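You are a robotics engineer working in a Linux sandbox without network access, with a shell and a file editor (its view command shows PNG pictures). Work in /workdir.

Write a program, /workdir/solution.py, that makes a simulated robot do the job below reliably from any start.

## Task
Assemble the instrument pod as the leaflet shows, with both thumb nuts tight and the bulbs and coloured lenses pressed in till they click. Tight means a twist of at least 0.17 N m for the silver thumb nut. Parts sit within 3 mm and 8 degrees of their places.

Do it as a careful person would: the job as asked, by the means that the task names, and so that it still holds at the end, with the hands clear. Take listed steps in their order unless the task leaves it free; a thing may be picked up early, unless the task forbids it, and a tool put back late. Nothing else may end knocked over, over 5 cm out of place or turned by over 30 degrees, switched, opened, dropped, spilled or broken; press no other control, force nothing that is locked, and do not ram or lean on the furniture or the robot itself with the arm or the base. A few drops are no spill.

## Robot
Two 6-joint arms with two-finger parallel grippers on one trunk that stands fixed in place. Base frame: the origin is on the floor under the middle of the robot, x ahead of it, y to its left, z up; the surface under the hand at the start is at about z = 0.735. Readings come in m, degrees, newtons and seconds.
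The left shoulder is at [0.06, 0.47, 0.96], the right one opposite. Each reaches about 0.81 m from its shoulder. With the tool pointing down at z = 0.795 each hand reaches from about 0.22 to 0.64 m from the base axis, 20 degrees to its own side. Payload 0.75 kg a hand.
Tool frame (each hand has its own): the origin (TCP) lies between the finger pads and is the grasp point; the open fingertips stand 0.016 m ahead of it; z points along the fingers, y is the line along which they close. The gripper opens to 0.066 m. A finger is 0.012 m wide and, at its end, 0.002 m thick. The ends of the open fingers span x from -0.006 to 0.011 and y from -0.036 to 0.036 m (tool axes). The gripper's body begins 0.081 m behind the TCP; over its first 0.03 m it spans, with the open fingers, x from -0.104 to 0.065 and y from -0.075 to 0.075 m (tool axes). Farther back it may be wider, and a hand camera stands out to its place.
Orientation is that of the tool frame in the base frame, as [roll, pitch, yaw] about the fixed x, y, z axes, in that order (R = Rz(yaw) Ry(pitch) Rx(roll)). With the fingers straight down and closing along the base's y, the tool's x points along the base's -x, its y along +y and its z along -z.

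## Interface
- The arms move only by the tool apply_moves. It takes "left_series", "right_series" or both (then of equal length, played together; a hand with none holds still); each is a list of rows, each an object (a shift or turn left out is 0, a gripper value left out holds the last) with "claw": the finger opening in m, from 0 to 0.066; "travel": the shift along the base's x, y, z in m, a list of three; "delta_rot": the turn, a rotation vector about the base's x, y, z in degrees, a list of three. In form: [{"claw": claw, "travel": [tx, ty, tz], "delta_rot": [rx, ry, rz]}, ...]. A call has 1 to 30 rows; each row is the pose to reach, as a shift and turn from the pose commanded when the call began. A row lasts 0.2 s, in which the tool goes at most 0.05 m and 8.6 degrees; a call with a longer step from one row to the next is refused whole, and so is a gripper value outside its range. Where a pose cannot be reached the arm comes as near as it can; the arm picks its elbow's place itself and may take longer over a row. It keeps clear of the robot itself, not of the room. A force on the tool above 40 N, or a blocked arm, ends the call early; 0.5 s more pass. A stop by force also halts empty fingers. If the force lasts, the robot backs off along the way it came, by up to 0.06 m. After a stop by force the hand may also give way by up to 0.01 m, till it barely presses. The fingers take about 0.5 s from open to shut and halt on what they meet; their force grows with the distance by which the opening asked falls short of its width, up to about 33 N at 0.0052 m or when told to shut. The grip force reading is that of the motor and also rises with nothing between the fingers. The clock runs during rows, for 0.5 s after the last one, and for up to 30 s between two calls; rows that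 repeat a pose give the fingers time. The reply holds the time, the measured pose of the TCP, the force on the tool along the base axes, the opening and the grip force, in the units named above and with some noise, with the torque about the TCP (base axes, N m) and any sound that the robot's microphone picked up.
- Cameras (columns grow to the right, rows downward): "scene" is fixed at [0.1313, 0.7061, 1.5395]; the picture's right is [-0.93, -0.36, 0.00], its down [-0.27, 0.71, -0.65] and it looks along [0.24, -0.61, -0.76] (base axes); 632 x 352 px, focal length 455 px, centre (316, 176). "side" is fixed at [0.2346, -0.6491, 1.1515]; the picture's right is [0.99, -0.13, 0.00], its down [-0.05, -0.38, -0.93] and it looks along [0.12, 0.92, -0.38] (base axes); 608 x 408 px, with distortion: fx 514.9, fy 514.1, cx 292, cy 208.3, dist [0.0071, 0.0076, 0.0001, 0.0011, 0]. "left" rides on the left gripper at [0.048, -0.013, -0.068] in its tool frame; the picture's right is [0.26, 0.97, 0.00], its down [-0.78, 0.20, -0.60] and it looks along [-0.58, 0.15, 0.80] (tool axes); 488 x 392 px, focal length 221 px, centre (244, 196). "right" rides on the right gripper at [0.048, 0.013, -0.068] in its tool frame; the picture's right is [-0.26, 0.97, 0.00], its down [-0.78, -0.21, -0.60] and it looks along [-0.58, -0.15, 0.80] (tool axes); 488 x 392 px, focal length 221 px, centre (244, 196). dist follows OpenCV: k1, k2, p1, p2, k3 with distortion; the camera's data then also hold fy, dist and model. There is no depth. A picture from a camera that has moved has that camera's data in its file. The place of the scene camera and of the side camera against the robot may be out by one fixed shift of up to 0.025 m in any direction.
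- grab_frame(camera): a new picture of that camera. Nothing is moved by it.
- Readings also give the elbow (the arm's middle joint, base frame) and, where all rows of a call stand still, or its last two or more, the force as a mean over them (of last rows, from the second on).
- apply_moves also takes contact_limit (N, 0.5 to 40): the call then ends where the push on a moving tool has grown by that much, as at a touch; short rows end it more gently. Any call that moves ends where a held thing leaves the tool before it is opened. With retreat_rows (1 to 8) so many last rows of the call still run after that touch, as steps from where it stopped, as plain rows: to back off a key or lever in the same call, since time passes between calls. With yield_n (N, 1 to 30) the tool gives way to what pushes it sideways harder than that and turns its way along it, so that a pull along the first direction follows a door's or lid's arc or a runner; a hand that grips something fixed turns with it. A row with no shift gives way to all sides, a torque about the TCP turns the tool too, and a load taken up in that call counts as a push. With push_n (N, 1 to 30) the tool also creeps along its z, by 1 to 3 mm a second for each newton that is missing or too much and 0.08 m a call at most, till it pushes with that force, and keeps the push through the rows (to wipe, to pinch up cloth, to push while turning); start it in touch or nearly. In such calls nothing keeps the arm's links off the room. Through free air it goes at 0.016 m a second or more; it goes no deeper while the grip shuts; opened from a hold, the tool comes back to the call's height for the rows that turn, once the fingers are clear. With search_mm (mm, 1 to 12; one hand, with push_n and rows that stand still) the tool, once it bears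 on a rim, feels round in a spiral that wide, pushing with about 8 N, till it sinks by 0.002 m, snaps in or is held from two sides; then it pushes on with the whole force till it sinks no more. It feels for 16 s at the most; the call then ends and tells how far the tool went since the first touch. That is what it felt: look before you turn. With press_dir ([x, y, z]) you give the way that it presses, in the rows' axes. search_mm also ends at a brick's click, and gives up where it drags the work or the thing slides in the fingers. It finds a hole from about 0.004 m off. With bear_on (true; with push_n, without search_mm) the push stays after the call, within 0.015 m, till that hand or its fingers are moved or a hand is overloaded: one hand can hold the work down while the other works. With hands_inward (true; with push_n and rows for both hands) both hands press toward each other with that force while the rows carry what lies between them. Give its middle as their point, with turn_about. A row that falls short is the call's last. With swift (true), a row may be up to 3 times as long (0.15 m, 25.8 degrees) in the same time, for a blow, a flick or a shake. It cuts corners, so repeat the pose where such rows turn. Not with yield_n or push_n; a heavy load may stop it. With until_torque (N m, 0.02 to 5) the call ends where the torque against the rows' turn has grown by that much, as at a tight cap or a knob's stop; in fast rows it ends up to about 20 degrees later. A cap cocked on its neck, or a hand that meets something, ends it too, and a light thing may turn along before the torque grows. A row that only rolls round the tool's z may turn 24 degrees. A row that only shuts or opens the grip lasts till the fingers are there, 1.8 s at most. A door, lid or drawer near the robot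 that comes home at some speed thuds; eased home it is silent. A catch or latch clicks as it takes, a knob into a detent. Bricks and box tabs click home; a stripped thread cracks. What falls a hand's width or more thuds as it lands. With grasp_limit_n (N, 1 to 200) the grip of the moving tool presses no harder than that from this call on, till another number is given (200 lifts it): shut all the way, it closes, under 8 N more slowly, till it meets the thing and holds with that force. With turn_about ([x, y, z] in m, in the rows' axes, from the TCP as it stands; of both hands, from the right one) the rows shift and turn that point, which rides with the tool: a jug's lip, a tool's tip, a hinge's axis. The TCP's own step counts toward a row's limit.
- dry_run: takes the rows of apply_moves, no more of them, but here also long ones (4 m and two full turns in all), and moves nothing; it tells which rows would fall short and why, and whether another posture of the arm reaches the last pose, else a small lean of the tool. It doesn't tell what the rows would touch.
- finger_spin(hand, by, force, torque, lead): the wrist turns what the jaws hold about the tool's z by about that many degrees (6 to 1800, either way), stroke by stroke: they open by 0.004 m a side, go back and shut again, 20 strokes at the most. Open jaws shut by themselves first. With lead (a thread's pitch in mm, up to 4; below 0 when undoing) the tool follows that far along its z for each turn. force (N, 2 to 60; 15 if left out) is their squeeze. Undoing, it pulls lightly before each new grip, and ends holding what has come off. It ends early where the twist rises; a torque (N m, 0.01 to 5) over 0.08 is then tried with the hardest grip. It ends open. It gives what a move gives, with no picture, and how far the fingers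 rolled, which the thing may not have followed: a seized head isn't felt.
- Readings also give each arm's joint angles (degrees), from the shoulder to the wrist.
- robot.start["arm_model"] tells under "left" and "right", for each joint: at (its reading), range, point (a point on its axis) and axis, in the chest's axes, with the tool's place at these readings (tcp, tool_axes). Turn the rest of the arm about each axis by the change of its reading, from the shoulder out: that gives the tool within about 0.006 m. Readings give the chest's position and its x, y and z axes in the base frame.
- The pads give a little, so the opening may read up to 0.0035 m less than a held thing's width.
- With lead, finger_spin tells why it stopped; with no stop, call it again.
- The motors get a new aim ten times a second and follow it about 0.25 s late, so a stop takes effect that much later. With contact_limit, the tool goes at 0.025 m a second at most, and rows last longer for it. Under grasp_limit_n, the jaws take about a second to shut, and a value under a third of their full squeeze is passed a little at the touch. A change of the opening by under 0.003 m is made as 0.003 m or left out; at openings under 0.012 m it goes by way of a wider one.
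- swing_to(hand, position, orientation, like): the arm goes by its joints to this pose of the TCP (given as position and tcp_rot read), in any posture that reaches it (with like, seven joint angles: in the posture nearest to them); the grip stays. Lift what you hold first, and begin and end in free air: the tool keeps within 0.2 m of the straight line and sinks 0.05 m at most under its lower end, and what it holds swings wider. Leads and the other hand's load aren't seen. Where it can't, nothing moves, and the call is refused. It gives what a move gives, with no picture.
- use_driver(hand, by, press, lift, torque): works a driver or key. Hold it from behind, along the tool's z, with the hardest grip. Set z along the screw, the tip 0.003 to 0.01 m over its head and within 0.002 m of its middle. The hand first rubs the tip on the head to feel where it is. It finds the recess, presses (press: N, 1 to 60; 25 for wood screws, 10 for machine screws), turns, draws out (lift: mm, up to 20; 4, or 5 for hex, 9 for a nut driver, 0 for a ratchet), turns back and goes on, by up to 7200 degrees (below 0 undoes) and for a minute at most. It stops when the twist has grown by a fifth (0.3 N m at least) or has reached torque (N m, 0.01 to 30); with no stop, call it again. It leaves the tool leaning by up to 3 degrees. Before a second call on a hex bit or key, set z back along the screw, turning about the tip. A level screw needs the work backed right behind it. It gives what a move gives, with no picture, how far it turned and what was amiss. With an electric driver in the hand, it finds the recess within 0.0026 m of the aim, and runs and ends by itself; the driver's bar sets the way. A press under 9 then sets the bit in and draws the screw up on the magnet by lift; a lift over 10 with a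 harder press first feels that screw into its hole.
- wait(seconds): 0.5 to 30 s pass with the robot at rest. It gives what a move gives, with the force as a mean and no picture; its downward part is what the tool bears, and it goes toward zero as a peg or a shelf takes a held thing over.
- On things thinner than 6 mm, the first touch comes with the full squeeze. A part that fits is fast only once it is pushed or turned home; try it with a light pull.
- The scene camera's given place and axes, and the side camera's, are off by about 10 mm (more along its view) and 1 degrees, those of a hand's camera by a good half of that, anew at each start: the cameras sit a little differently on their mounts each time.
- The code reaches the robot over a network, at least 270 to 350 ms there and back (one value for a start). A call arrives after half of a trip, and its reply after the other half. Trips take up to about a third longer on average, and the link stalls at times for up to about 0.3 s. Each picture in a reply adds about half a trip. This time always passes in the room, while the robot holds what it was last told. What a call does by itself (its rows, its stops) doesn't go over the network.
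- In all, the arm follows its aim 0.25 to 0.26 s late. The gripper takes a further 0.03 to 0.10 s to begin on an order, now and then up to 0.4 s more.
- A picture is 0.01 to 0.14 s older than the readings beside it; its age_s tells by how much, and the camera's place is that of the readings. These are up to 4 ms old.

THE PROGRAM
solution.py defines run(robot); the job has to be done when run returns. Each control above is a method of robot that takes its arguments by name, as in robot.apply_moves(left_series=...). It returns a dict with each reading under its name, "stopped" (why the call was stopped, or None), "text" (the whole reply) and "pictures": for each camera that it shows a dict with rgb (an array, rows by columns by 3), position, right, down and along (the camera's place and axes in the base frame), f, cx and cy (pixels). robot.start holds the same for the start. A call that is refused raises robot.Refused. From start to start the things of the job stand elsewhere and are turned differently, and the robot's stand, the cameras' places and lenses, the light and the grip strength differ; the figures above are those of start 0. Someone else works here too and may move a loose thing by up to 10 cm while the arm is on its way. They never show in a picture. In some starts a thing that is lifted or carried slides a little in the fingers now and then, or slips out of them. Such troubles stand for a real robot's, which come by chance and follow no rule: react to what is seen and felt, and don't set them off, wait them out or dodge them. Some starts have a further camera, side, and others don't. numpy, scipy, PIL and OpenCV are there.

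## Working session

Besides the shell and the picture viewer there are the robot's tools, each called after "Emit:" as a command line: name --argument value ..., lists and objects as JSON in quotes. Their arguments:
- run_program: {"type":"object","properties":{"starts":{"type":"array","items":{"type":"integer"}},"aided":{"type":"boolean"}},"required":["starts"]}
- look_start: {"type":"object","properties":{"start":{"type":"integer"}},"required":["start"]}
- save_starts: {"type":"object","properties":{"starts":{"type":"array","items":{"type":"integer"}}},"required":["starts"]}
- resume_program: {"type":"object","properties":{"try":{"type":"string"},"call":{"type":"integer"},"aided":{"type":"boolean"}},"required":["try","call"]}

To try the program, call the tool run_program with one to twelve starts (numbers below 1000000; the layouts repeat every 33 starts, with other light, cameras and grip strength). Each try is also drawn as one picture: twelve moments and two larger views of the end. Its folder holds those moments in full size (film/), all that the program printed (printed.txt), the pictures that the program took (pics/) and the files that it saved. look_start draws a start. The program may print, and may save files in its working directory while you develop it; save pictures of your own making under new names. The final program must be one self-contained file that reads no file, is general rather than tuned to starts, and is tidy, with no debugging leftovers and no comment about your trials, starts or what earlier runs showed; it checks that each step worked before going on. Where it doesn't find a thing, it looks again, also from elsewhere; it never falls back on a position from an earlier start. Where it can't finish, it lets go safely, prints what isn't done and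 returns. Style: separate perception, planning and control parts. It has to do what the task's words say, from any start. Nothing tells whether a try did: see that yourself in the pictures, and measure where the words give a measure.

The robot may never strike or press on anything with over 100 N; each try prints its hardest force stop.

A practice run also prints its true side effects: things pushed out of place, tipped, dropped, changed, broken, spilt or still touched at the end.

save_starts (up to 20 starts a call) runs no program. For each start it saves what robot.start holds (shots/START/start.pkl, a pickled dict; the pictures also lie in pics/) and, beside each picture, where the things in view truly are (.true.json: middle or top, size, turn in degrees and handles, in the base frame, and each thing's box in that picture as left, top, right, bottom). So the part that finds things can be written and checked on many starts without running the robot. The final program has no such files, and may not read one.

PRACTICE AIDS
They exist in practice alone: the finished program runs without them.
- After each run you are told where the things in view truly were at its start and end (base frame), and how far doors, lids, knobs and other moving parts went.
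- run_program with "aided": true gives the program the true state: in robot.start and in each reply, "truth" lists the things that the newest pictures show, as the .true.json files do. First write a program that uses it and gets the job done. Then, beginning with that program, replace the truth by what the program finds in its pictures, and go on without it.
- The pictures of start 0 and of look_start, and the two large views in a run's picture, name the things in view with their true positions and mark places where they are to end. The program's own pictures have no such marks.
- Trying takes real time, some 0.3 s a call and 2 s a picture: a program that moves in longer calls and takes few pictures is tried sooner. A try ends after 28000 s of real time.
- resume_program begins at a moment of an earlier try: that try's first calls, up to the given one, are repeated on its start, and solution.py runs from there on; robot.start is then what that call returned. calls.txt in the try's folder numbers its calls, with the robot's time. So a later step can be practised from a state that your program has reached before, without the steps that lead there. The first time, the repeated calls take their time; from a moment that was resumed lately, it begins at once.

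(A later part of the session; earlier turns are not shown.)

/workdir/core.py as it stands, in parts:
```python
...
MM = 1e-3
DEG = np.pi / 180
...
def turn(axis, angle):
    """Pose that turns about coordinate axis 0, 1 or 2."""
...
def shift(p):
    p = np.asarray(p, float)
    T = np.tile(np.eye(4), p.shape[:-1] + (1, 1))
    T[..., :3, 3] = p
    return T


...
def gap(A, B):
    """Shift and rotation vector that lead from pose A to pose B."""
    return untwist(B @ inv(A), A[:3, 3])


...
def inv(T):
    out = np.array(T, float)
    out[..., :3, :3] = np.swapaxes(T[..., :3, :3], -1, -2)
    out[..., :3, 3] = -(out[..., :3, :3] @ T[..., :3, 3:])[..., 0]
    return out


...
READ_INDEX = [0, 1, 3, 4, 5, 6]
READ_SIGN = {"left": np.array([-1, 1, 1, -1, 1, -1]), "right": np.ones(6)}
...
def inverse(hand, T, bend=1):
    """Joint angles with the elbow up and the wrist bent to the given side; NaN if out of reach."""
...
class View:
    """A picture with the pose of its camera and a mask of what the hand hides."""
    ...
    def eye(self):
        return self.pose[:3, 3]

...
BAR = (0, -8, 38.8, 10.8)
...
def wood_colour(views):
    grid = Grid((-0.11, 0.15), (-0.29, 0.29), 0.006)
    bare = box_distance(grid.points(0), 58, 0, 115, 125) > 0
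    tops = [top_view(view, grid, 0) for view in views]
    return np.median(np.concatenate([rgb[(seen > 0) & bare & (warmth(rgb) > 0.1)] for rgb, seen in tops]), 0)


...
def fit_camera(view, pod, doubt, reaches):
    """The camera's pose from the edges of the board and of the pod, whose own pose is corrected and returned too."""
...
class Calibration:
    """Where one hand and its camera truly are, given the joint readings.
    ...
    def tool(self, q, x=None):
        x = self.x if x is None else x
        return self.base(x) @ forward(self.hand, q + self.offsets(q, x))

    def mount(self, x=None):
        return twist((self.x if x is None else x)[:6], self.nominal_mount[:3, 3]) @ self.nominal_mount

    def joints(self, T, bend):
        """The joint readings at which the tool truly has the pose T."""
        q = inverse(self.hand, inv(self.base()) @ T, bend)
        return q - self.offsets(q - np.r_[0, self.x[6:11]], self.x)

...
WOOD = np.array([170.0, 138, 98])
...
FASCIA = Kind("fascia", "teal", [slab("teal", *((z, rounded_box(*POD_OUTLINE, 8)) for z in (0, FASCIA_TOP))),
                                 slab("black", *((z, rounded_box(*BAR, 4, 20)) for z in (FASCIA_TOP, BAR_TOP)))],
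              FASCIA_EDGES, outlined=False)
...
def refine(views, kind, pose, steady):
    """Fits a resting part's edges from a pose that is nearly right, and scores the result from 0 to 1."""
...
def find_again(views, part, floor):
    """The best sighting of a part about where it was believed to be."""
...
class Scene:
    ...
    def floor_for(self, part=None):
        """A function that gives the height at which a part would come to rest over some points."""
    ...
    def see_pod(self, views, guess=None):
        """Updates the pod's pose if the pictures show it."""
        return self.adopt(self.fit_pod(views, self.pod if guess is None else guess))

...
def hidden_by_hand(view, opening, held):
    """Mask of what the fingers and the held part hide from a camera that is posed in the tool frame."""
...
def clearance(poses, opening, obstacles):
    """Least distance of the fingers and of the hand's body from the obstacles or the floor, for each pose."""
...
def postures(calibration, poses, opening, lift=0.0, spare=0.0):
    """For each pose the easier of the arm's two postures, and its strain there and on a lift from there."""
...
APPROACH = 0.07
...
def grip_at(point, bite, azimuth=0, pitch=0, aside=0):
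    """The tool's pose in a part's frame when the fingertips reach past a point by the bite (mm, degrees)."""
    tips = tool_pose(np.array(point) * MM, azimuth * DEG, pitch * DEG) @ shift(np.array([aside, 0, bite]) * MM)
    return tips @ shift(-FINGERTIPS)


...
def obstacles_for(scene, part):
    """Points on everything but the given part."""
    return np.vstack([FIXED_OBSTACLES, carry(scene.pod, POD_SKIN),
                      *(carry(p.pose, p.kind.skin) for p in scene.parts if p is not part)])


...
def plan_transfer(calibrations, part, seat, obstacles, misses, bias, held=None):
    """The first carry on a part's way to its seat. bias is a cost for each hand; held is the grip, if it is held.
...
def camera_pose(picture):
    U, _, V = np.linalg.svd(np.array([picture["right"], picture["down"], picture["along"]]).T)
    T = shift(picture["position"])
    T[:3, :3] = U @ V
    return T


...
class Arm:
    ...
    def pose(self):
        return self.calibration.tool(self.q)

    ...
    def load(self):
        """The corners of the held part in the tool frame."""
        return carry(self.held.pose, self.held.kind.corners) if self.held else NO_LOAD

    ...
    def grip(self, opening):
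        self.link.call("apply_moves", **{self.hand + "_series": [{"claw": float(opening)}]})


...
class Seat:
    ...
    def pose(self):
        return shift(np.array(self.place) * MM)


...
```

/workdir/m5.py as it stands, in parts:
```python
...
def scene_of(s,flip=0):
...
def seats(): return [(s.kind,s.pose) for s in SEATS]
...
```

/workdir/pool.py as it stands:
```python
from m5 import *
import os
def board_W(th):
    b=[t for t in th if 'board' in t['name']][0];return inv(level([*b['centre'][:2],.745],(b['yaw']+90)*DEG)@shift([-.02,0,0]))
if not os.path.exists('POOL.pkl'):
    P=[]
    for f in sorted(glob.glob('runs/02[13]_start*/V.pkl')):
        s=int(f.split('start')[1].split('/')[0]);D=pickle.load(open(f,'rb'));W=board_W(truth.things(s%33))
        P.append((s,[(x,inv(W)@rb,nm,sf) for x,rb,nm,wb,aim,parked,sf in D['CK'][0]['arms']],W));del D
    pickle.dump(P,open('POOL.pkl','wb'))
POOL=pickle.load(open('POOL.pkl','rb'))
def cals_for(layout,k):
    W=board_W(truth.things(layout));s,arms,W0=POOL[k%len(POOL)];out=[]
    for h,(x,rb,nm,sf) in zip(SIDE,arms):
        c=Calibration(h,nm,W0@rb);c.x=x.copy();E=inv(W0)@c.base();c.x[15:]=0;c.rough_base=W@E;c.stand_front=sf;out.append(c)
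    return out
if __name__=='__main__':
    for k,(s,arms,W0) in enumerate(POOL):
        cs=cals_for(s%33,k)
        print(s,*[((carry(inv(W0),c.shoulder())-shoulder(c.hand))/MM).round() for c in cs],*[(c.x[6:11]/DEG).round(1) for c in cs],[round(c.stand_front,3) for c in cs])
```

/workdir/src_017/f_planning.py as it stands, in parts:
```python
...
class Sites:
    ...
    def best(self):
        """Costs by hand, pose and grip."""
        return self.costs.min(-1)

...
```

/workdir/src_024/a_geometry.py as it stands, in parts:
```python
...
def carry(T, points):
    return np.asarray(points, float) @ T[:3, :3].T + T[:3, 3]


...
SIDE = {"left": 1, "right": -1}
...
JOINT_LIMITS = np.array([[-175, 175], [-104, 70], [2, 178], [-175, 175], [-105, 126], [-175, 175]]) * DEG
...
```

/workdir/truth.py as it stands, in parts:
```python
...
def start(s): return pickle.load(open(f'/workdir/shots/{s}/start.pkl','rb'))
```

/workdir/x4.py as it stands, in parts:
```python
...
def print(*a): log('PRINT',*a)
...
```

View /workdir/v/f115.png

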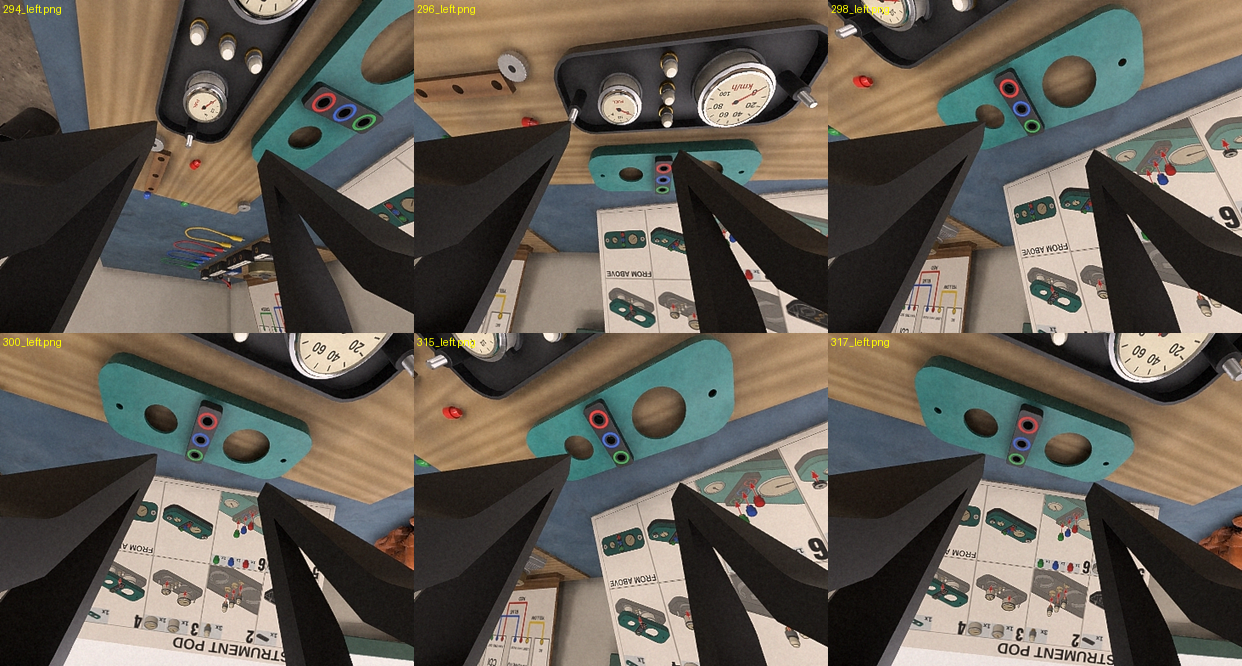

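```bash
cd /workdir && cat > m19.py <<'E'
from pool import *
def why(s,k,pod=np.eye(4)):
    sc,_=scene_of(s);cals=cals_for(s,k);sc.pod=pod
    p=[p for p in sc.parts if p.kind is FASCIA][0]
    for K,seat in seats()[:5]:
        q=[q for q in sc.parts if q.kind is K and q.seat is None][0];q.seat=seat;q.pose=sc.pod@seat
    ob=obstacles_for(sc,p)
    for h,c in enumerate(cals):
      for az in (0,180):
        for pitch in (-60,-52.5,-45,-37.5,-30,30,37.5,45,52.5,60):
            g=grip_at((*BAR[:2],25),3,az,pitch);o=''
            for P in (p.pose,sc.pod@seats()[5][1]):
                T=P@g
                if T[0,2]<0: break
                q=[c.joints(shift(z*Z)@T,b) for z in (0,APPROACH) for b in (1,-1)]
                cl=clearance(shift(np.outer((0, 0.07, 0.15, 0.4, 1), APPROACH * Z))@T,.032,ob).min(1)/MM
                o+=' | cost %.1f elbow %.0f/%.0f bend %.0f/%.0f q4 %.0f clear %s'%(postures(c,T[None],.032,APPROACH)[1][0],q[0][2]/DEG,q[2][2]/DEG,q[0][4]/DEG,q[2][4]/DEG,q[0][3]/DEG,cl.round())
            if o and 'nan/nan bend' not in o.split('|')[1]: print(s,k,'LR'[h],az,pitch,o)
why(14,5);why(2,23);why(32,5);why(16,0)
E
python3 m19.py
```

```text
14 5 R 0 37.5  | cost inf elbow 37/36 bend 54/60 q4 -34 clear [19.  7.] | cost 0.0 elbow 76/75 bend 45/51 q4 -48 clear [ 6. 62.]
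14 5 R 0 45  | cost 1.0 elbow 47/48 bend 46/51 q4 -48 clear [19.  1.] | cost 0.0 elbow 80/80 bend 44/48 q4 -63 clear [ 6. 51.]
14 5 R 0 52.5  | cost 0.8 elbow 54/55 bend 43/46 q4 -65 clear [19. -6.] | cost 0.1 elbow 84/84 bend 46/48 q4 -78 clear [ 6. 38.]
14 5 R 0 60  | cost 0.9 elbow 58/61 bend 43/45 q4 -82 clear [ 14. -13.] | cost 0.1 elbow 86/87 bend 50/51 q4 -90 clear [ 6. 24.]
14 5 R 180 -60  | cost 0.9 elbow 58/62 bend 43/45 q4 -83 clear [ 14. -23.] | cost 0.1 elbow 86/87 bend 50/51 q4 -91 clear [6. 7.]
14 5 R 180 -52.5  | cost 0.8 elbow 55/57 bend 43/46 q4 -66 clear [19. -8.] | cost 0.1 elbow 84/85 bend 46/48 q4 -79 clear [ 7. 16.]
14 5 R 180 -45  | cost 0.9 elbow 49/50 bend 45/50 q4 -50 clear [19.  4.] | cost 0.0 elbow 81/81 bend 44/48 q4 -64 clear [ 7. 36.]
14 5 R 180 -37.5  | cost inf elbow 40/39 bend 52/59 q4 -35 clear [19. 16.] | cost 0.0 elbow 77/76 bend 45/51 q4 -49 clear [ 7. 57.]
14 5 R 180 -30  | cost inf elbow 23/15 bend 65/76 q4 -24 clear [19. 29.] | cost 0.0 elbow 72/70 bend 49/56 q4 -35 clear [ 7. 65.]
2 23 R 0 37.5  | cost inf elbow 37/36 bend 55/62 q4 -31 clear [19.  7.] | cost 0.0 elbow 74/72 bend 48/54 q4 -43 clear [ 6. 62.]
2 23 R 0 45  | cost 1.1 elbow 47/47 bend 48/53 q4 -45 clear [19.  1.] | cost 0.0 elbow 78/77 bend 47/51 q4 -57 clear [ 6. 51.]
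2 23 R 0 52.5  | cost 0.8 elbow 53/54 bend 46/49 q4 -60 clear [19. -6.] | cost 0.1 elbow 81/81 bend 49/51 q4 -70 clear [ 6. 38.]
2 23 R 0 60  | cost 0.9 elbow 56/59 bend 46/48 q4 -75 clear [ 14. -13.] | cost 0.1 elbow 82/84 bend 53/54 q4 -81 clear [ 6. 26.]
2 23 R 180 -60  | cost 1.0 elbow 57/60 bend 46/47 q4 -76 clear [ 14. -23.] | cost 0.1 elbow 83/84 bend 53/54 q4 -82 clear [ 6. 14.]
2 23 R 180 -52.5  | cost 0.8 elbow 54/56 bend 45/48 q4 -61 clear [19. -8.] | cost 0.1 elbow 81/82 bend 49/51 q4 -71 clear [ 7. 34.]
2 23 R 180 -45  | cost 1.0 elbow 48/49 bend 48/52 q4 -46 clear [19.  4.] | cost 0.0 elbow 79/78 bend 47/51 q4 -58 clear [ 7. 53.]
2 23 R 180 -37.5  | cost inf elbow 40/39 bend 54/60 q4 -32 clear [19. 16.] | cost 0.0 elbow 75/74 bend 47/53 q4 -44 clear [ 7. 62.]
2 23 R 180 -30  | cost inf elbow 24/18 bend 65/74 q4 -21 clear [19. 29.] | cost 0.0 elbow 70/68 bend 51/58 q4 -30 clear [ 7. 65.]
32 5 L 0 -60  | cost inf elbow 35/40 bend 63/65 q4 66 clear [ 19. -24.]
32 5 L 0 -52.5  | cost inf elbow 33/36 bend 63/65 q4 57 clear [ 19. -21.]
32 5 L 0 -45  | cost inf elbow 29/30 bend 64/68 q4 47 clear [19. -9.]
32 5 L 0 -37.5  | cost inf elbow 17/nan bend 70/nan q4 37 clear [19.  5.]
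32 5 L 180 45  | cost inf elbow 27/27 bend 65/69 q4 47 clear [19. 11.]
32 5 L 180 52.5  | cost inf elbow 32/35 bend 63/66 q4 57 clear [19.  0.]
32 5 L 180 60  | cost inf elbow 34/39 bend 63/65 q4 66 clear [19. -7.]
32 5 R 0 -60  | cost 1.0 elbow 57/61 bend 37/38 q4 -85 clear [ 19. -24.]
32 5 R 0 -52.5  | cost 0.9 elbow 53/55 bend 37/40 q4 -65 clear [ 19. -21.]
32 5 R 0 -45  | cost 1.2 elbow 46/47 bend 42/47 q4 -45 clear [19. -9.]
32 5 R 0 -37.5  | cost inf elbow 35/34 bend 51/58 q4 -30 clear [19.  5.]
32 5 R 180 37.5  | cost inf elbow 30/28 bend 54/61 q4 -29 clear [19. 19.]
32 5 R 180 45  | cost inf elbow 44/44 bend 43/48 q4 -44 clear [19. 11.]
32 5 R 180 52.5  | cost 0.9 elbow 52/53 bend 37/41 q4 -63 clear [19.  0.]
32 5 R 180 60  | cost 1.0 elbow 56/59 bend 37/38 q4 -84 clear [19. -7.]
16 0 L 0 30  | cost inf elbow 36/33 bend 58/65 q4 26 clear [19. 14.] | cost 0.0 elbow 72/69 bend 48/56 q4 34 clear [ 7. 65.]
16 0 L 0 37.5  | cost 1.0 elbow 47/45 bend 49/55 q4 38 clear [19.  7.] | cost 0.0 elbow 76/74 bend 46/52 q4 46 clear [ 6. 62.]
16 0 L 0 45  | cost 0.6 elbow 54/54 bend 45/49 q4 51 clear [19.  1.] | cost 0.0 elbow 79/78 bend 46/51 q4 59 clear [ 6. 51.]
16 0 L 0 52.5  | cost 0.6 elbow 58/60 bend 43/47 q4 65 clear [19. -6.] | cost 0.1 elbow 81/82 bend 48/51 q4 71 clear [ 6. 38.]
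16 0 L 0 60  | cost 0.8 elbow 61/64 bend 45/47 q4 79 clear [ 14. -13.] | cost 0.1 elbow 83/84 bend 52/54 q4 81 clear [ 6. 26.]
16 0 L 180 -60  | cost 0.8 elbow 61/64 bend 45/47 q4 79 clear [ 14. -23.] | cost 0.1 elbow 83/84 bend 52/54 q4 81 clear [ 6. 14.]
16 0 L 180 -52.5  | cost 0.7 elbow 59/61 bend 43/46 q4 66 clear [19. -8.] | cost 0.1 elbow 82/82 bend 48/51 q4 71 clear [ 7. 34.]
16 0 L 180 -45  | cost 0.6 elbow 55/55 bend 44/49 q4 52 clear [19.  4.] | cost 0.0 elbow 80/79 bend 46/50 q4 60 clear [ 7. 53.]
16 0 L 180 -37.5  | cost 0.8 elbow 49/48 bend 48/54 q4 39 clear [19. 16.] | cost 0.0 elbow 77/75 bend 45/52 q4 47 clear [ 7. 62.]
16 0 L 180 -30  | cost 1.7 elbow 39/37 bend 56/63 q4 27 clear [19. 29.] | cost 0.0 elbow 73/71 bend 48/55 q4 35 clear [ 7. 65.]
16 0 R 0 30  | cost inf elbow 14/nan bend 72/nan q4 -21 clear [19. 14.] | cost 0.1 elbow 64/61 bend 56/64 q4 -29 clear [ 7. 65.]
16 0 R 0 37.5  | cost inf elbow 36/34 bend 59/65 q4 -32 clear [19.  7.] | cost 0.1 elbow 68/66 bend 54/60 q4 -40 clear [ 6. 62.]
16 0 R 0 45  | cost inf elbow 44/44 bend 54/58 q4 -44 clear [19.  1.] | cost 0.1 elbow 71/70 bend 54/59 q4 -51 clear [ 6. 51.]
16 0 R 0 52.5  | cost 1.1 elbow 49/51 bend 52/55 q4 -57 clear [19. -6.] | cost 0.1 elbow 73/73 bend 56/59 q4 -62 clear [ 6. 38.]
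16 0 R 0 60  | cost inf elbow 52/55 bend 52/54 q4 -69 clear [ 14. -13.] | cost 0.2 elbow 74/76 bend 59/61 q4 -71 clear [ 6. 26.]
16 0 R 180 -60  | cost inf elbow 53/56 bend 53/54 q4 -70 clear [ 14. -23.] | cost 0.3 elbow 74/76 bend 59/61 q4 -72 clear [ 6. 14.]
16 0 R 180 -52.5  | cost 1.0 elbow 50/52 bend 51/55 q4 -58 clear [19. -8.] | cost 0.1 elbow 74/74 bend 56/59 q4 -62 clear [ 7. 34.]
16 0 R 180 -45  | cost 1.2 elbow 46/46 bend 53/57 q4 -45 clear [19.  4.] | cost 0.1 elbow 72/71 bend 54/58 q4 -52 clear [ 7. 53.]
16 0 R 180 -37.5  | cost inf elbow 38/37 bend 58/64 q4 -33 clear [19. 16.] | cost 0.1 elbow 69/67 bend 54/60 q4 -41 clear [ 7. 62.]
16 0 R 180 -30  | cost inf elbow 24/17 bend 67/77 q4 -22 clear [19. 29.] | cost 0.1 elbow 65/62 bend 56/63 q4 -30 clear [ 7. 65.]
```

```bash
cd /workdir && cat > m20.py <<'E'
from pool import *
import json
D=pickle.load(open('runs/018_start16/V.pkl','rb'));x,rb,nm=D['cal'][0];del D
cal=Calibration('left',nm,rb);cal.x=x
def raw(n):
    j=json.load(open(f'runs/024_start115/pics/{n:03d}_left.json'));rgb=np.array(Image.open(f'runs/024_start115/pics/{n:03d}_left.png').convert('RGB')).astype(np.float32)
    T=camera_pose(j)@inv(nm);best=None
    for b in (1,-1):
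        q=inverse('left',T,b)
        v=View(rgb,j['f'],np.array([j['cx'],j['cy']])-.5,cal.mount());v.hidden=hidden_by_hand(v,.066,None);v.pose=cal.tool(q)@cal.mount()
        if np.isnan(q).any(): continue
        f,pod=fit_camera(v,np.eye(4),5*MM,(10,7,5,3,2,2))
        if best is None or f.share>best[0].share: best=(f,v,pod,b)
    f,v,pod,b=best;print(n,b,'%.2f'%f.share,gap(v.pose,f.pose)/U6,'pod',gap(np.eye(4),pod)/U6)
    return v
sc,_=scene_of(16);p=[p for p in sc.parts if p.kind is FASCIA][0]
V={n:raw(n) for n in (294,296,298,300,303,305,307,309,311,313,315,317)}
gain=WOOD/wood_colour(list(V.values()))
for v in V.values(): v.rgb=(v.rgb*gain).astype(np.float32)
print(gain, gap(np.eye(4),p.pose)/U6)
for a,b in ((298,300),(303,305),(307,309),(311,313),(315,317)):
    vs=[V[a],V[b]];s=find_again(vs,p,sc.floor_for(p));print(a,s.score,s.steady,gap(np.eye(4),s.pose)/U6)
    for yaw in (0,np.pi):
        for st in (True,False):
            r=refine(vs,FASCIA,p.pose@turn(2,yaw),st);print('   ',yaw,st,'%.2f'%r.score,gap(np.eye(4),r.pose)/U6)
E
python3 m20.py
```

```text
294 1 0.56 [ 0.3  -4.42 -0.5   0.08  0.76  0.75] pod [-4.34 -1.84  0.    0.    0.   -0.09]
296 1 0.73 [ 5.01 -1.02  0.13 -0.7   0.87  0.32] pod [-2.77  0.73  0.    0.    0.   -0.55]
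298 1 0.42 [-7.29 19.66  4.41 -1.23 -0.87  1.04] pod [-3.1  13.93  0.    0.    0.   -3.13]
300 1 0.73 [-0.16 -9.29  4.64 -0.67  0.49  0.76] pod [-5.84 -4.09  0.    0.    0.   -0.1 ]
303 1 0.31 [ 9.11 10.88 -6.92 -2.2  -0.89  4.4 ] pod [19.93  8.11  0.    0.    0.   -0.19]
305 1 0.73 [  2.69 -16.96   4.81  -0.12   0.94   1.32] pod [-4.76 -8.48  0.    0.    0.    0.25]
307 1 0.35 [-18.42  19.36  16.63   0.16  -1.39   2.31] pod [-7.76 10.31  0.    0.    0.   -3.39]
309 1 0.71 [ 1.56  3.43  2.82 -1.33  0.46  0.06] pod [-4.8   4.2   0.    0.    0.   -0.55]
311 1 0.34 [-13.7   38.85  13.43  -1.51  -2.35   4.96] pod [ 4.66 21.8   0.    0.    0.   -1.06]
313 1 0.74 [ 3.33  4.9   4.46 -1.4   0.93 -0.05] pod [-4.02  5.71  0.    0.    0.   -0.65]
315 1 0.64 [-9.49 -0.67 14.54  1.15  0.25  1.73] pod [-12.12  -1.1    0.     0.     0.     0.66]
317 1 0.73 [ 2.45  3.75  2.64 -1.23  0.53  0.13] pod [-4.28  4.19  0.    0.    0.   -0.55]
[1.03 1.05 1.02] [117.05   0.39  -0.25   0.     0.     0.  ]
298 0.8760330578512396 True [116.76   2.26  -0.04   0.64  -1.06  -0.56]
    0 True 0.88 [116.93   2.22  -0.26   0.74  -1.13  -0.49]
    0 False 0.81 [117.17   2.23  -0.51   0.92  -1.38  -0.35]
    3.141592653589793 True 0.38 [116.71   3.42  -0.17  -2.    -0.11 178.94]
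    3.141592653589793 False 0.33 [116.19   3.26   0.43  -2.77   0.18 178.73]
303 0.8946280991735537 True [116.53   2.22  -0.02   0.73  -1.    -0.47]
    0 True 0.89 [116.7    2.19  -0.23   0.76  -1.07  -0.45]
    0 False 0.83 [116.73   2.21  -0.2    0.83  -1.22  -0.4 ]
    3.141592653589793 True 0.37 [116.51   3.49  -0.17  -1.93  -0.06 178.93]
    3.141592653589793 False 0.33 [115.94   3.23   0.55  -2.36   0.05 178.84]
307 0.8835758835758836 True [116.67   2.46  -0.01   0.85  -1.03  -0.47]
    0 True 0.88 [116.85   2.45  -0.21   0.9   -1.11  -0.43]
    0 False 0.83 [116.86   2.47  -0.16   0.98  -1.26  -0.37]
    3.141592653589793 True 0.35 [116.67   3.52  -0.17  -1.89  -0.37 178.96]
    3.141592653589793 False 0.30 [115.72   3.19   0.89  -2.46   0.07 178.62]
311 0.896049896049896 True [116.35   2.34  -0.07   0.75  -1.03  -0.48]
    0 True 0.90 [116.51   2.32  -0.28   0.81  -1.1   -0.45]
    0 False 0.83 [116.79   2.32  -0.55   0.98  -1.38  -0.32]
    3.141592653589793 True 0.36 [116.31   3.36  -0.18  -1.82  -0.21 178.91]
    3.141592653589793 False 0.33 [115.75   3.19   0.45  -2.42   0.06 178.7 ]
315 0.8734439834024896 True [116.56   2.33  -0.1    0.64  -1.    -0.59]
    0 True 0.87 [116.73   2.25  -0.32   0.73  -1.08  -0.54]
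    0 False 0.80 [117.29   2.13  -0.95   1.03  -1.49  -0.32]
    3.141592653589793 True 0.38 [116.54   3.43  -0.22  -1.79  -0.13 178.89]
    3.141592653589793 False 0.33 [116.07   3.26   0.22  -3.13   0.15 178.66]
```

```bash
cd /workdir && cat >> m20.py <<'E'
D=pickle.load(open('runs/018_start16/V.pkl','rb'));cals=[]
for h,(x,rb,nm) in zip(SIDE,D['cal']):
    c=Calibration(h,nm,rb);c.x=x;cals.append(c)
del D
for K,seat in seats()[:5]:
    q=[q for q in sc.parts if q.kind is K and q.seat is None][0];q.seat=seat;q.pose=seat
print(sc.see_pod([V[294],V[296]]),gap(np.eye(4),sc.pod)/U6)
p.pose=s.pose
for bias in ((0,0),(0,np.inf),(np.inf,0)):
    try:
        tr=plan_transfer(cals,p,sc.pod@seats()[5][1],obstacles_for(sc,p),([],[]),bias);print(tr.hand,tr.final,tr.cost,tl(tr.start@tr.grip.approach))
    except Failed: print('fail')
ob=np.vstack([obstacles_for(sc,p),carry(p.pose,FASCIA.skin)])
for h,c in enumerate(cals):
  for az,pitch in ((180,-30),(180,-37.5),(180,-45),(0,37.5),(0,45)):
    T=p.pose@grip_at((*BAR[:2],25),3,az,pitch)
    q=[c.joints(shift(z*Z)@T,b) for z in (0,APPROACH) for b in (1,-1)]
    print(h,az,pitch,postures(c,T[None],.032,APPROACH)[1],q[0]/DEG,clearance(shift(np.outer((0, 0.07, 0.15, 0.4, 1), APPROACH * Z))@T,.032,ob).min(1)/MM)
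print(JOINT_LIMITS/DEG)
E
python3 m20.py | tail -22; cat src/a_geometry.py | sed -n 95,192p
```

```text
    3.141592653589793 True 0.38 [116.54   3.43  -0.22  -1.79  -0.13 178.89]
    3.141592653589793 False 0.33 [116.07   3.26   0.22  -3.13   0.15 178.66]
True [-3.61  3.57  0.    0.    0.   -0.69]
0 True 1.6605776071548461 -38.50260114829674
0 True 1.6605776071548461 -38.50260114829674
fail
0 180 -30 [inf] [-52.05  68.86  33.32  29.44  62.48 121.06] [ 1.41 25.85]
0 180 -37.5 [1.21] [-53.73  64.97  44.46  40.87  53.99 109.94] [ 0.9  13.86]
0 180 -45 [0.81] [-55.3   63.52  51.36  54.25  49.4   97.04] [0.97 0.17]
0 0 37.5 [1.43] [-53.3   65.67  42.12  39.96  55.03 -68.36] [0.9  7.57]
0 0 45 [0.87] [-54.9   63.73  49.84  53.25  49.94 -81.25] [ 1.07 -0.65]
1 180 -30 [inf] [  52.1    72.24   25.96  -25.54   65.56 -119.04] [ 1.41 25.85]
1 180 -37.5 [inf] [  53.89   67.55   38.65  -36.52   56.89 -108.33] [ 0.9  13.86]
1 180 -45 [inf] [ 55.57  66.07  45.53 -48.72  52.65 -96.79] [0.97 0.17]
1 0 37.5 [inf] [ 53.44  68.32  36.2  -35.72  57.96  70.01] [0.9  7.57]
1 0 45 [inf] [ 55.15  66.27  44.06 -47.91  53.18  81.65] [ 1.07 -0.65]
[[-175.  175.]
 [-104.   70.]
 [   2.  178.]
 [-175.  175.]
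 [-105.  126.]
 [-175.  175.]]
def yaw_of(T):
    return np.arctan2(T[1, 0], T[0, 0])


def level(p, yaw):
    return shift(p) @ turn(2, yaw)


def tool_pose(p, yaw, tilt):
    """Fingers down at p; a positive tilt leans them toward the heading yaw, camera underneath."""
    return shift(p) @ turn(2, yaw) @ turn(1, np.pi - np.asarray(tilt))


# ======================================================================================
# Arm model
# ======================================================================================

SIDE = {"left": 1, "right": -1}
UPPER_ARM = np.array([0.05955, 0, 0.3])
FOREARM = 0.3
WRIST_TO_TCP = 0.1997
JOINT_AXES = (2, 1, 1, 2, 1, 2)
JOINT_LIMITS = np.array([[-175, 175], [-104, 70], [2, 178], [-175, 175], [-105, 126], [-175, 175]]) * DEG
READ_INDEX = [0, 1, 3, 4, 5, 6]
READ_SIGN = {"left": np.array([-1, 1, 1, -1, 1, -1]), "right": np.ones(6)}
MAX_OPENING = 0.066


def shoulder(hand):
    return np.array([0.06, 0.47 * SIDE[hand], 0.96])


def joint_frames(hand, q):
    """The frames of the six joints and of the tool."""
    links = (shoulder(hand), 0 * Z, UPPER_ARM, FOREARM * Z, 0 * Z, 0 * Z)
    T, frames = np.eye(4), []
    for j in range(6):
        T = T @ shift(links[j]) @ turn(JOINT_AXES[j], q[..., j])
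        frames.append(T)
    return frames + [T @ shift(WRIST_TO_TCP * Z)]


def forward(hand, q):
    return joint_frames(hand, q)[-1]


def jacobian(hand, q, point=None):
    """Motion of a point on the tool (the TCP by default) and turn of the tool for each joint."""
    frames = joint_frames(hand, q)
    point = frames[-1][:3, 3] if point is None else point
    axes = np.array([F[:3, a] for F, a in zip(frames, JOINT_AXES)])
    origins = np.array([F[:3, 3] for F in frames[:6]])
    return np.hstack([np.cross(axes, point - origins), axes]).T


def inverse(hand, T, bend=1):
    """Joint angles with the elbow up and the wrist bent to the given side; NaN if out of reach."""
    w = T[..., :3, 3] - WRIST_TO_TCP * T[..., :3, 2] - shoulder(hand)
    upper, crank = np.linalg.norm(UPPER_ARM), np.arctan2(UPPER_ARM[0], UPPER_ARM[2])
    c = ((w ** 2).sum(-1) - upper ** 2 - FOREARM ** 2) / (2 * upper * FOREARM)
    elbow = np.arccos(np.where(abs(c) <= 1, c, np.nan))
    q0 = np.arctan2(w[..., 1], w[..., 0])
    q1 = (np.arctan2(np.hypot(w[..., 0], w[..., 1]), w[..., 2])
          - np.arctan2(FOREARM * np.sin(elbow), upper + FOREARM * c) - crank)
    q2 = elbow + crank
    M = inv(turn(2, q0) @ turn(1, q1 + q2)) @ T
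    q3 = np.arctan2(bend * M[..., 1, 2], bend * M[..., 0, 2])
    q4 = bend * np.arccos(np.clip(M[..., 2, 2], -1, 1))
    q5 = np.arctan2(bend * M[..., 2, 1], -bend * M[..., 2, 0])
    return np.stack([q0, q1, q2, q3, q4, q5], -1)


def weight_levers(hand, q):
    """Levers (m) of the arm's weight about the joints: at the elbow, the wrist and the TCP."""
    frames = joint_frames(hand, q)

    def lever(j, k):
        arm = frames[k][..., :3, 3] - frames[j][..., :3, 3]
        return -(np.cross(arm, Z) * frames[j][..., :3, JOINT_AXES[j]]).sum(-1)

    return np.stack([lever(1, 2), lever(1, 3), lever(2, 3), lever(3, 6), lever(4, 6)], -1)


def read_pose(reply, hand):
    T = shift(reply[hand + "_position"])
    T[:3, :3] = Rotation.from_euler("xyz", reply[hand + "_tcp_rot"], degrees=True).as_matrix()
    return T


def read_joints(reply, hand):
    """The rounded joint readings, sharpened with the finer readings of the TCP and the elbow."""
    q = np.array(reply[hand + "_joint angles"])[READ_INDEX] * READ_SIGN[hand] * DEG
    frames = joint_frames(hand, q)
    elbow = frames[2][:3, 3]
    A = np.vstack([jacobian(hand, q), jacobian(hand, q, elbow)[:3] * [1, 1, 0, 0, 0, 0], np.eye(6)])
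    b = np.r_[gap(frames[-1], read_pose(reply, hand)), reply[hand + "_elbow"] - elbow, np.zeros(6)]
    noise = np.repeat([5e-5, 6e-4, 7e-5, 6e-4], [3, 3, 3, 6])
    return q + np.linalg.lstsq(A / noise[:, None], b / noise, rcond=None)[0]
```

```bash
cd /workdir && python3 - <<'E'
from dv import *
import re
for f in sorted(glob.glob('runs/02[13]_start*/V.pkl')):
    D=pickle.load(open(f,'rb'));m=[]
    for h in SIDE:
        Q=np.array([c[2][h+'_joint angles'] for c in D['calls'] if h+'_joint angles' in c[2]])[:,READ_INDEX]*READ_SIGN[h]
        m.append((Q[:,1].max(),Q[:,2].min()))
    oor=[c[2]['text'] for c in D['calls'] if 'out of reach' in c[2].get('text','')]
    print(f.split('/')[1],np.array(m).ravel(),len(oor),[l[:150] for t in oor[:1] for l in t.split('\n') if 'out of reach' in l])
    last=D['calls'][-1][2]['text'];del D
print(last)
S=pickle.load(open('shots/0/start.pkl','rb'));print([ (j['range']) for j in S['arm_model']['left']['joints']] if 'joints' in S['arm_model']['left'] else S['arm_model']['left'])
E
```

```text
021_start33 [61.6 35.3 65.1 28.4] 0 []
021_start34 [51.2 53.4 52.1 44.4] 0 []
021_start41 [61.1 51.6 58.9 41.6] 1 ["right hand out of reach, approached as far as the arm can: row 1 (row 1: the arm would meet the robot's body; short by 0.003 m and 0.0 degrees)"]
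021_start48 [64.2 38.9 55.9 48.6] 0 []
021_start51 [57.  46.3 59.8 43.3] 0 []
021_start54 [61.9 33.6 64.2 38.3] 0 []
021_start55 [59.5 33.4 55.6 43.5] 0 []
021_start56 [60.9 35.5 57.2 40.2] 0 []
021_start57 [61.9 32.7 58.1 41.4] 0 []
021_start61 [54.6 50.6 56.4 58.8] 0 []
021_start63 [54.4 38.4 66.4 25. ] 1 ['right hand out of reach, approached as far as the arm can: row 7 (row 7: joint 6 at its end (1 is at the shoulder); short by 0.006 m and 4.0 degrees)']
021_start64 [53.7 47.3 57.5 38.2] 0 []
023_start67 [57.1 35.8 57.3 43.2] 0 []
023_start68 [56.7 43.3 65.1 37.6] 0 []
023_start69 [61.3 34.4 58.7 35.3] 0 []
023_start71 [59.3 47.1 62.7 32.6] 0 []
023_start73 [60.2 35.5 63.5 42.8] 0 []
023_start76 [52.6 44.6 64.1 27.1] 0 []
023_start77 [57.3 46.4 56.8 41.9] 0 []
023_start79 [55.6 48.9 65.  32.3] 0 []
023_start83 [61.  38.7 55.9 46.2] 0 []
023_start91 [59.4 42.  60.5 35.5] 0 []
023_start92 [57.6 40.2 66.  36.6] 0 []
023_start98 [53.4 49.8 65.4 39.3] 0 []
t: 2150.6
left_position: [0.298, 0.4421, 1.05]
left_tcp_rot: [179.9, 0.0, -179.3]
left_ft_force: [0.1, -0.3, -1.3]
left_ft_torque: [0.01, 0.03, -0.02]
left_gripper_width: 0.0
left_grip_force: 23.0
left_joint angles: [6.8, -22.5, 0.0, 114.4, -0.1, 88.2, 7.4]
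left_elbow: [0.0001, 0.4768, 1.26]
right_position: [0.3004, -0.4399, 1.0506]
right_tcp_rot: [179.9, 0.1, -179.7]
right_ft_force: [4.1, 0.9, 2.1]
right_ft_torque: [0.09, -0.03, 0.11]
right_gripper_width: 0.0245
right_grip_force: 0.0
right_joint angles: [7.1, -22.1, 0.0, 114.1, 0.1, 88.0, 6.7]
right_elbow: [0.003, -0.4767, 1.2599]
chest position: [-0.0, -0.0002, 0.9599]
chest axes: [[1.0, -0.0001, 0.0], [0.0001, 1.0, 0.0], [0.0, 0.0, 1.0]]
{'at': [38.18, -2.26, 0.0, 88.01, -0.03, 95.39, 38.01], 'range': [[-175.0, 175.0], [-104.0, 70.0], [0.0, 0.0], [2.0, 178.0], [-175.0, 175.0], [-105.0, 126.0], [-175.0, 175.0]], 'point': [[0.06, 0.47, -0.048], [0.06, 0.47, 0.0], [0.06, 0.47, 0.0], [0.0975, 0.4405, 0.3021], [0.2543, 0.3173, 0.317], [0.3326, 0.2556, 0.3244], [0.3311, 0.2569, 0.2197]], 'axis': [[0.0, 0.0, -1.0], [0.6181, 0.7861, 0.0], [0.0, 0.0, 0.0], [0.6181, 0.7861, 0.0], [-0.7839, 0.6164, -0.0742], [0.6181, 0.7861, 0.0005], [0.0152, -0.0126, 0.9998]], 'slides': [False, False, False, False, False, False, False], 'tcp': [0.3297, 0.2581, 0.1247], 'tool_axes': [[-0.9999, 0.002, 0.0144], [0.0022, 0.9999, 0.0126], [-0.0144, 0.0126, -0.9998]]}
```

```bash
cd /workdir && for d in runs/02[013]_start*; do grep -h -A4 "LOSE" $d/log.txt | grep -E "LOSE|stock" | cut -c1-260 | sed "s|^|$(basename $d) |" | head -3; done | head -60
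```

```text
020_start1 [208 349s] LOSE bulb [-156 198 -4]
020_start1 [215 360s] stock fasci[118 -1 13] t0 speed[-54 345 7] t0 fuel [133 230 17] t0 thumb[179 -170 -4] t0 thumb[158 -241 6] t0 green[-88 -152 8] t112 blue [-8 -310 -4] t90 red l[116 -186 6] t90
020_start1 [215 360s] stock fasci[118 -1 13] t0 speed[-54 345 7] t0 fuel [133 230 17] t0 thumb[179 -170 -4] t0 thumb[158 -241 6] t0 green[-88 -152 8] t112 blue [-8 -310 -4] t90 red l[116 -186 6] t90
020_start26 [456 893s] LOSE green lens [-100 -261 7]
020_start26 [463 903s] stock speed[34 313 14] t15 fuel [32 147 17] t0 bulb[-73 77 6] t90 bulb[-100 229 6] t90 bulb[-76 35 6] t90 thumb[95 -274 6] t1 blue [-121 -130 6] t90 red l[8 -176 6] t90 green[-69 -274 6] t90
020_start26 [519 992s] LOSE blue lens [-120 -133 10]
020_start28 [198 346s] LOSE bulb [-105 292 6]
020_start28 [206 360s] stock fasci[117 -1 14] t1 speed[62 171 15] t1 fuel [163 231 18] t1 thumb[29 -185 6] t0 thumb[171 -288 3] t60 green[-78 82 6] t90 blue [-65 -259 9] t180 red l[67 -173 6] t90 bulb[-104 292 6] t90
020_start28 [213 376s] LOSE bulb [-104 292 6]
020_start32 [733 1371s] LOSE red lens [-59 -15 134]
020_start32 [741 1382s] stock speed[69 281 17] t1 fuel [170 229 17] t90 bulb[-123 264 6] t90 bulb[-95 321 -4] t90 bulb[-104 177 6] t90 thumb[227 -257 -3] t0 green[-70 -176 8] t90 blue [-95 -215 7] t91 red l[-59 14 6] t90
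020_start8 [322 662s] LOSE thumb nut [140 -241 31]
020_start8 [330 674s] stock speed[84 310 17] t1 fuel [-15 262 17] t0 bulb[-72 92 6] t90 bulb[-77 157 6] t90 bulb[-91 272 6] t90 green[-63 -207 6] t90 blue [-141 -54 -1] t180 red l[7 -153 6] t90 thumb[141 -240 6] t0
020_start8 [531 1024s] LOSE blue lens [-154 -52 -1]
020_start9 [199 339s] LOSE bulb [-78 310 -4]
020_start9 [206 350s] stock fasci[117 -0 14] t1 speed[18 269 18] t0 fuel [122 185 18] t0 thumb[17 -180 6] t0 thumb[132 -214 6] t0 green[-119 -196 6] t90 blue [66 -272 9] t0 red l[80 -174 6] t90 bulb[-78 309 -4] t90
021_start33 [80 142s] LOSE bulb [-101 -54 6]
021_start33 [87 152s] stock fasci[117 0 14] t0 speed[60 320 17] t1 fuel [61 243 17] t0 bulb[-113 48 6] t90 bulb[-91 199 6] t90 thumb[117 -162 6] t0 thumb[139 -262 6] t0 green[-100 -247 9] t180 blue [39 -204 6] t90 red l[177 -132 -4] t90 bulb[-73 -114 6] t90
021_start34 [385 650s] LOSE thumb nut [180 -171 -5]
021_start34 [385 650s] LOSE thumb nut [158 -241 6]
021_start34 [385 650s] LOSE green lens [-88 -152 6]
021_start54 [255 430s] LOSE speedometer [133 233 17]
021_start54 [263 444s] stock fasci[127 49 14] t1 fuel [19 322 7] t0 thumb[114 -286 6] t0 thumb[136 -165 6] t0 green[-37 -291 6] t90 blue [-77 -59 6] t90 red l[200 -159 -4] t90 speed[92 219 17] t0
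021_start54 [280 476s] LOSE speedometer [93 217 91]
021_start55 [305 505s] LOSE fuel gauge [28 198 17]
021_start55 [312 515s] stock fasci[117 0 14] t0 thumb[164 -202 6] t0 thumb[93 -143 6] t0 green[6 -318 -1] t0 blue [-88 -221 6] t90 red l[2 -170 6] t90 fuel [-12 229 17] t1
021_start56 [127 218s] LOSE bulb [-74 127 6]
021_start56 [135 230s] stock fasci[117 0 14] t0 speed[-55 329 7] t1 fuel [-30 226 17] t1 bulb[-161 -9 -4] t90 thumb[116 -307 3] t52 thumb[128 -149 6] t0 green[-103 -209 6] t90 blue [3 -209 6] t90 red l[42 -155 6] t90 bulb[-156 14 -4] t90
021_start56 [363 622s] LOSE fascia [120 -1 69]
021_start63 [304 515s] LOSE fuel gauge [98 268 17]
021_start63 [311 526s] stock fasci[136 49 14] t0 thumb[2 -168 6] t0 thumb[80 -278 6] t0 green[-103 -349 -4] t90 blue [-148 15 -1] t180 red l[198 -96 -4] t90 fuel [31 207 17] t1
021_start64 [74 136s] LOSE bulb [-80 141 6]
021_start64 [81 147s] stock fasci[125 -76 14] t1 speed[69 259 17] t1 fuel [-39 318 12] t19 bulb[-123 140 6] t90 bulb[-129 315 -4] t90 thumb[21 -138 6] t0 thumb[110 -298 6] t0 green[41 -307 -4] t90 blue [-62 -116 6] t90 red l[79 90 6] t90 bulb[-118 69 6] t90
021_start64 [881 1750s] LOSE green lens [81 -298 179]
023_start76 [247 424s] LOSE speedometer [-3 45 39]
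023_start76 [254 433s] stock fasci[117 0 14] t1 fuel [108 158 17] t1 thumb[123 -245 6] t0 thumb[171 -165 3] t51 green[-92 -255 6] t90 blue [-82 -117 6] t90 red l[16 -144 6] t90 speed[230 -156 21] t90
023_start76 [261 450s] LOSE speedometer [230 -156 21]
023_start79 [144 245s] LOSE bulb [-121 137 6]
023_start79 [151 255s] stock fasci[104 13 14] t0 speed[46 220 18] t1 fuel [183 241 8] t0 bulb[-102 326 -4] t90 thumb[184 -38 -2] t151 thumb[119 -327 -4] t0 green[-98 -49 6] t90 blue [-122 -135 6] t90 red l[196 -103 -4] t90 bulb[-98 91 6] t90
023_start91 [178 311s] LOSE bulb [-124 212 6]
023_start91 [187 324s] stock fasci[116 -1 14] t1 speed[-36 322 13] t12 fuel [64 195 17] t0 thumb[105 -146 6] t0 thumb[136 -311 2] t90 green[-155 -97 -4] t90 blue [-80 -335 -4] t90 red l[161 -164 6] t90
023_start91 [187 324s] stock fasci[116 -1 14] t1 speed[-36 322 13] t12 fuel [64 195 17] t0 thumb[105 -146 6] t0 thumb[136 -311 2] t90 green[-155 -97 -4] t90 blue [-80 -335 -4] t90 red l[161 -164 6] t90
023_start92 [1431 2426s] LOSE blue lens [-6 -10 77]
023_start92 [1438 2435s] stock thumb[103 -270 8] t1 green[-98 -257 7] t90 red l[8 -176 6] t90
023_start92 [1438 2435s] stock thumb[103 -270 8] t1 green[-98 -257 7] t90 red l[8 -176 6] t90
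023_start98 [120 210s] LOSE bulb [-123 264 6]
023_start98 [127 221s] stock fasci[143 -11 14] t1 speed[69 281 17] t1 fuel [170 231 19] t90 bulb[-95 321 -4] t90 thumb[225 -255 -4] t0 thumb[62 -159 6] t0 green[-82 -174 6] t90 blue [-117 -245 6] t90 red l[4 -156 6] t90 bulb[-116 197 6] t90
```

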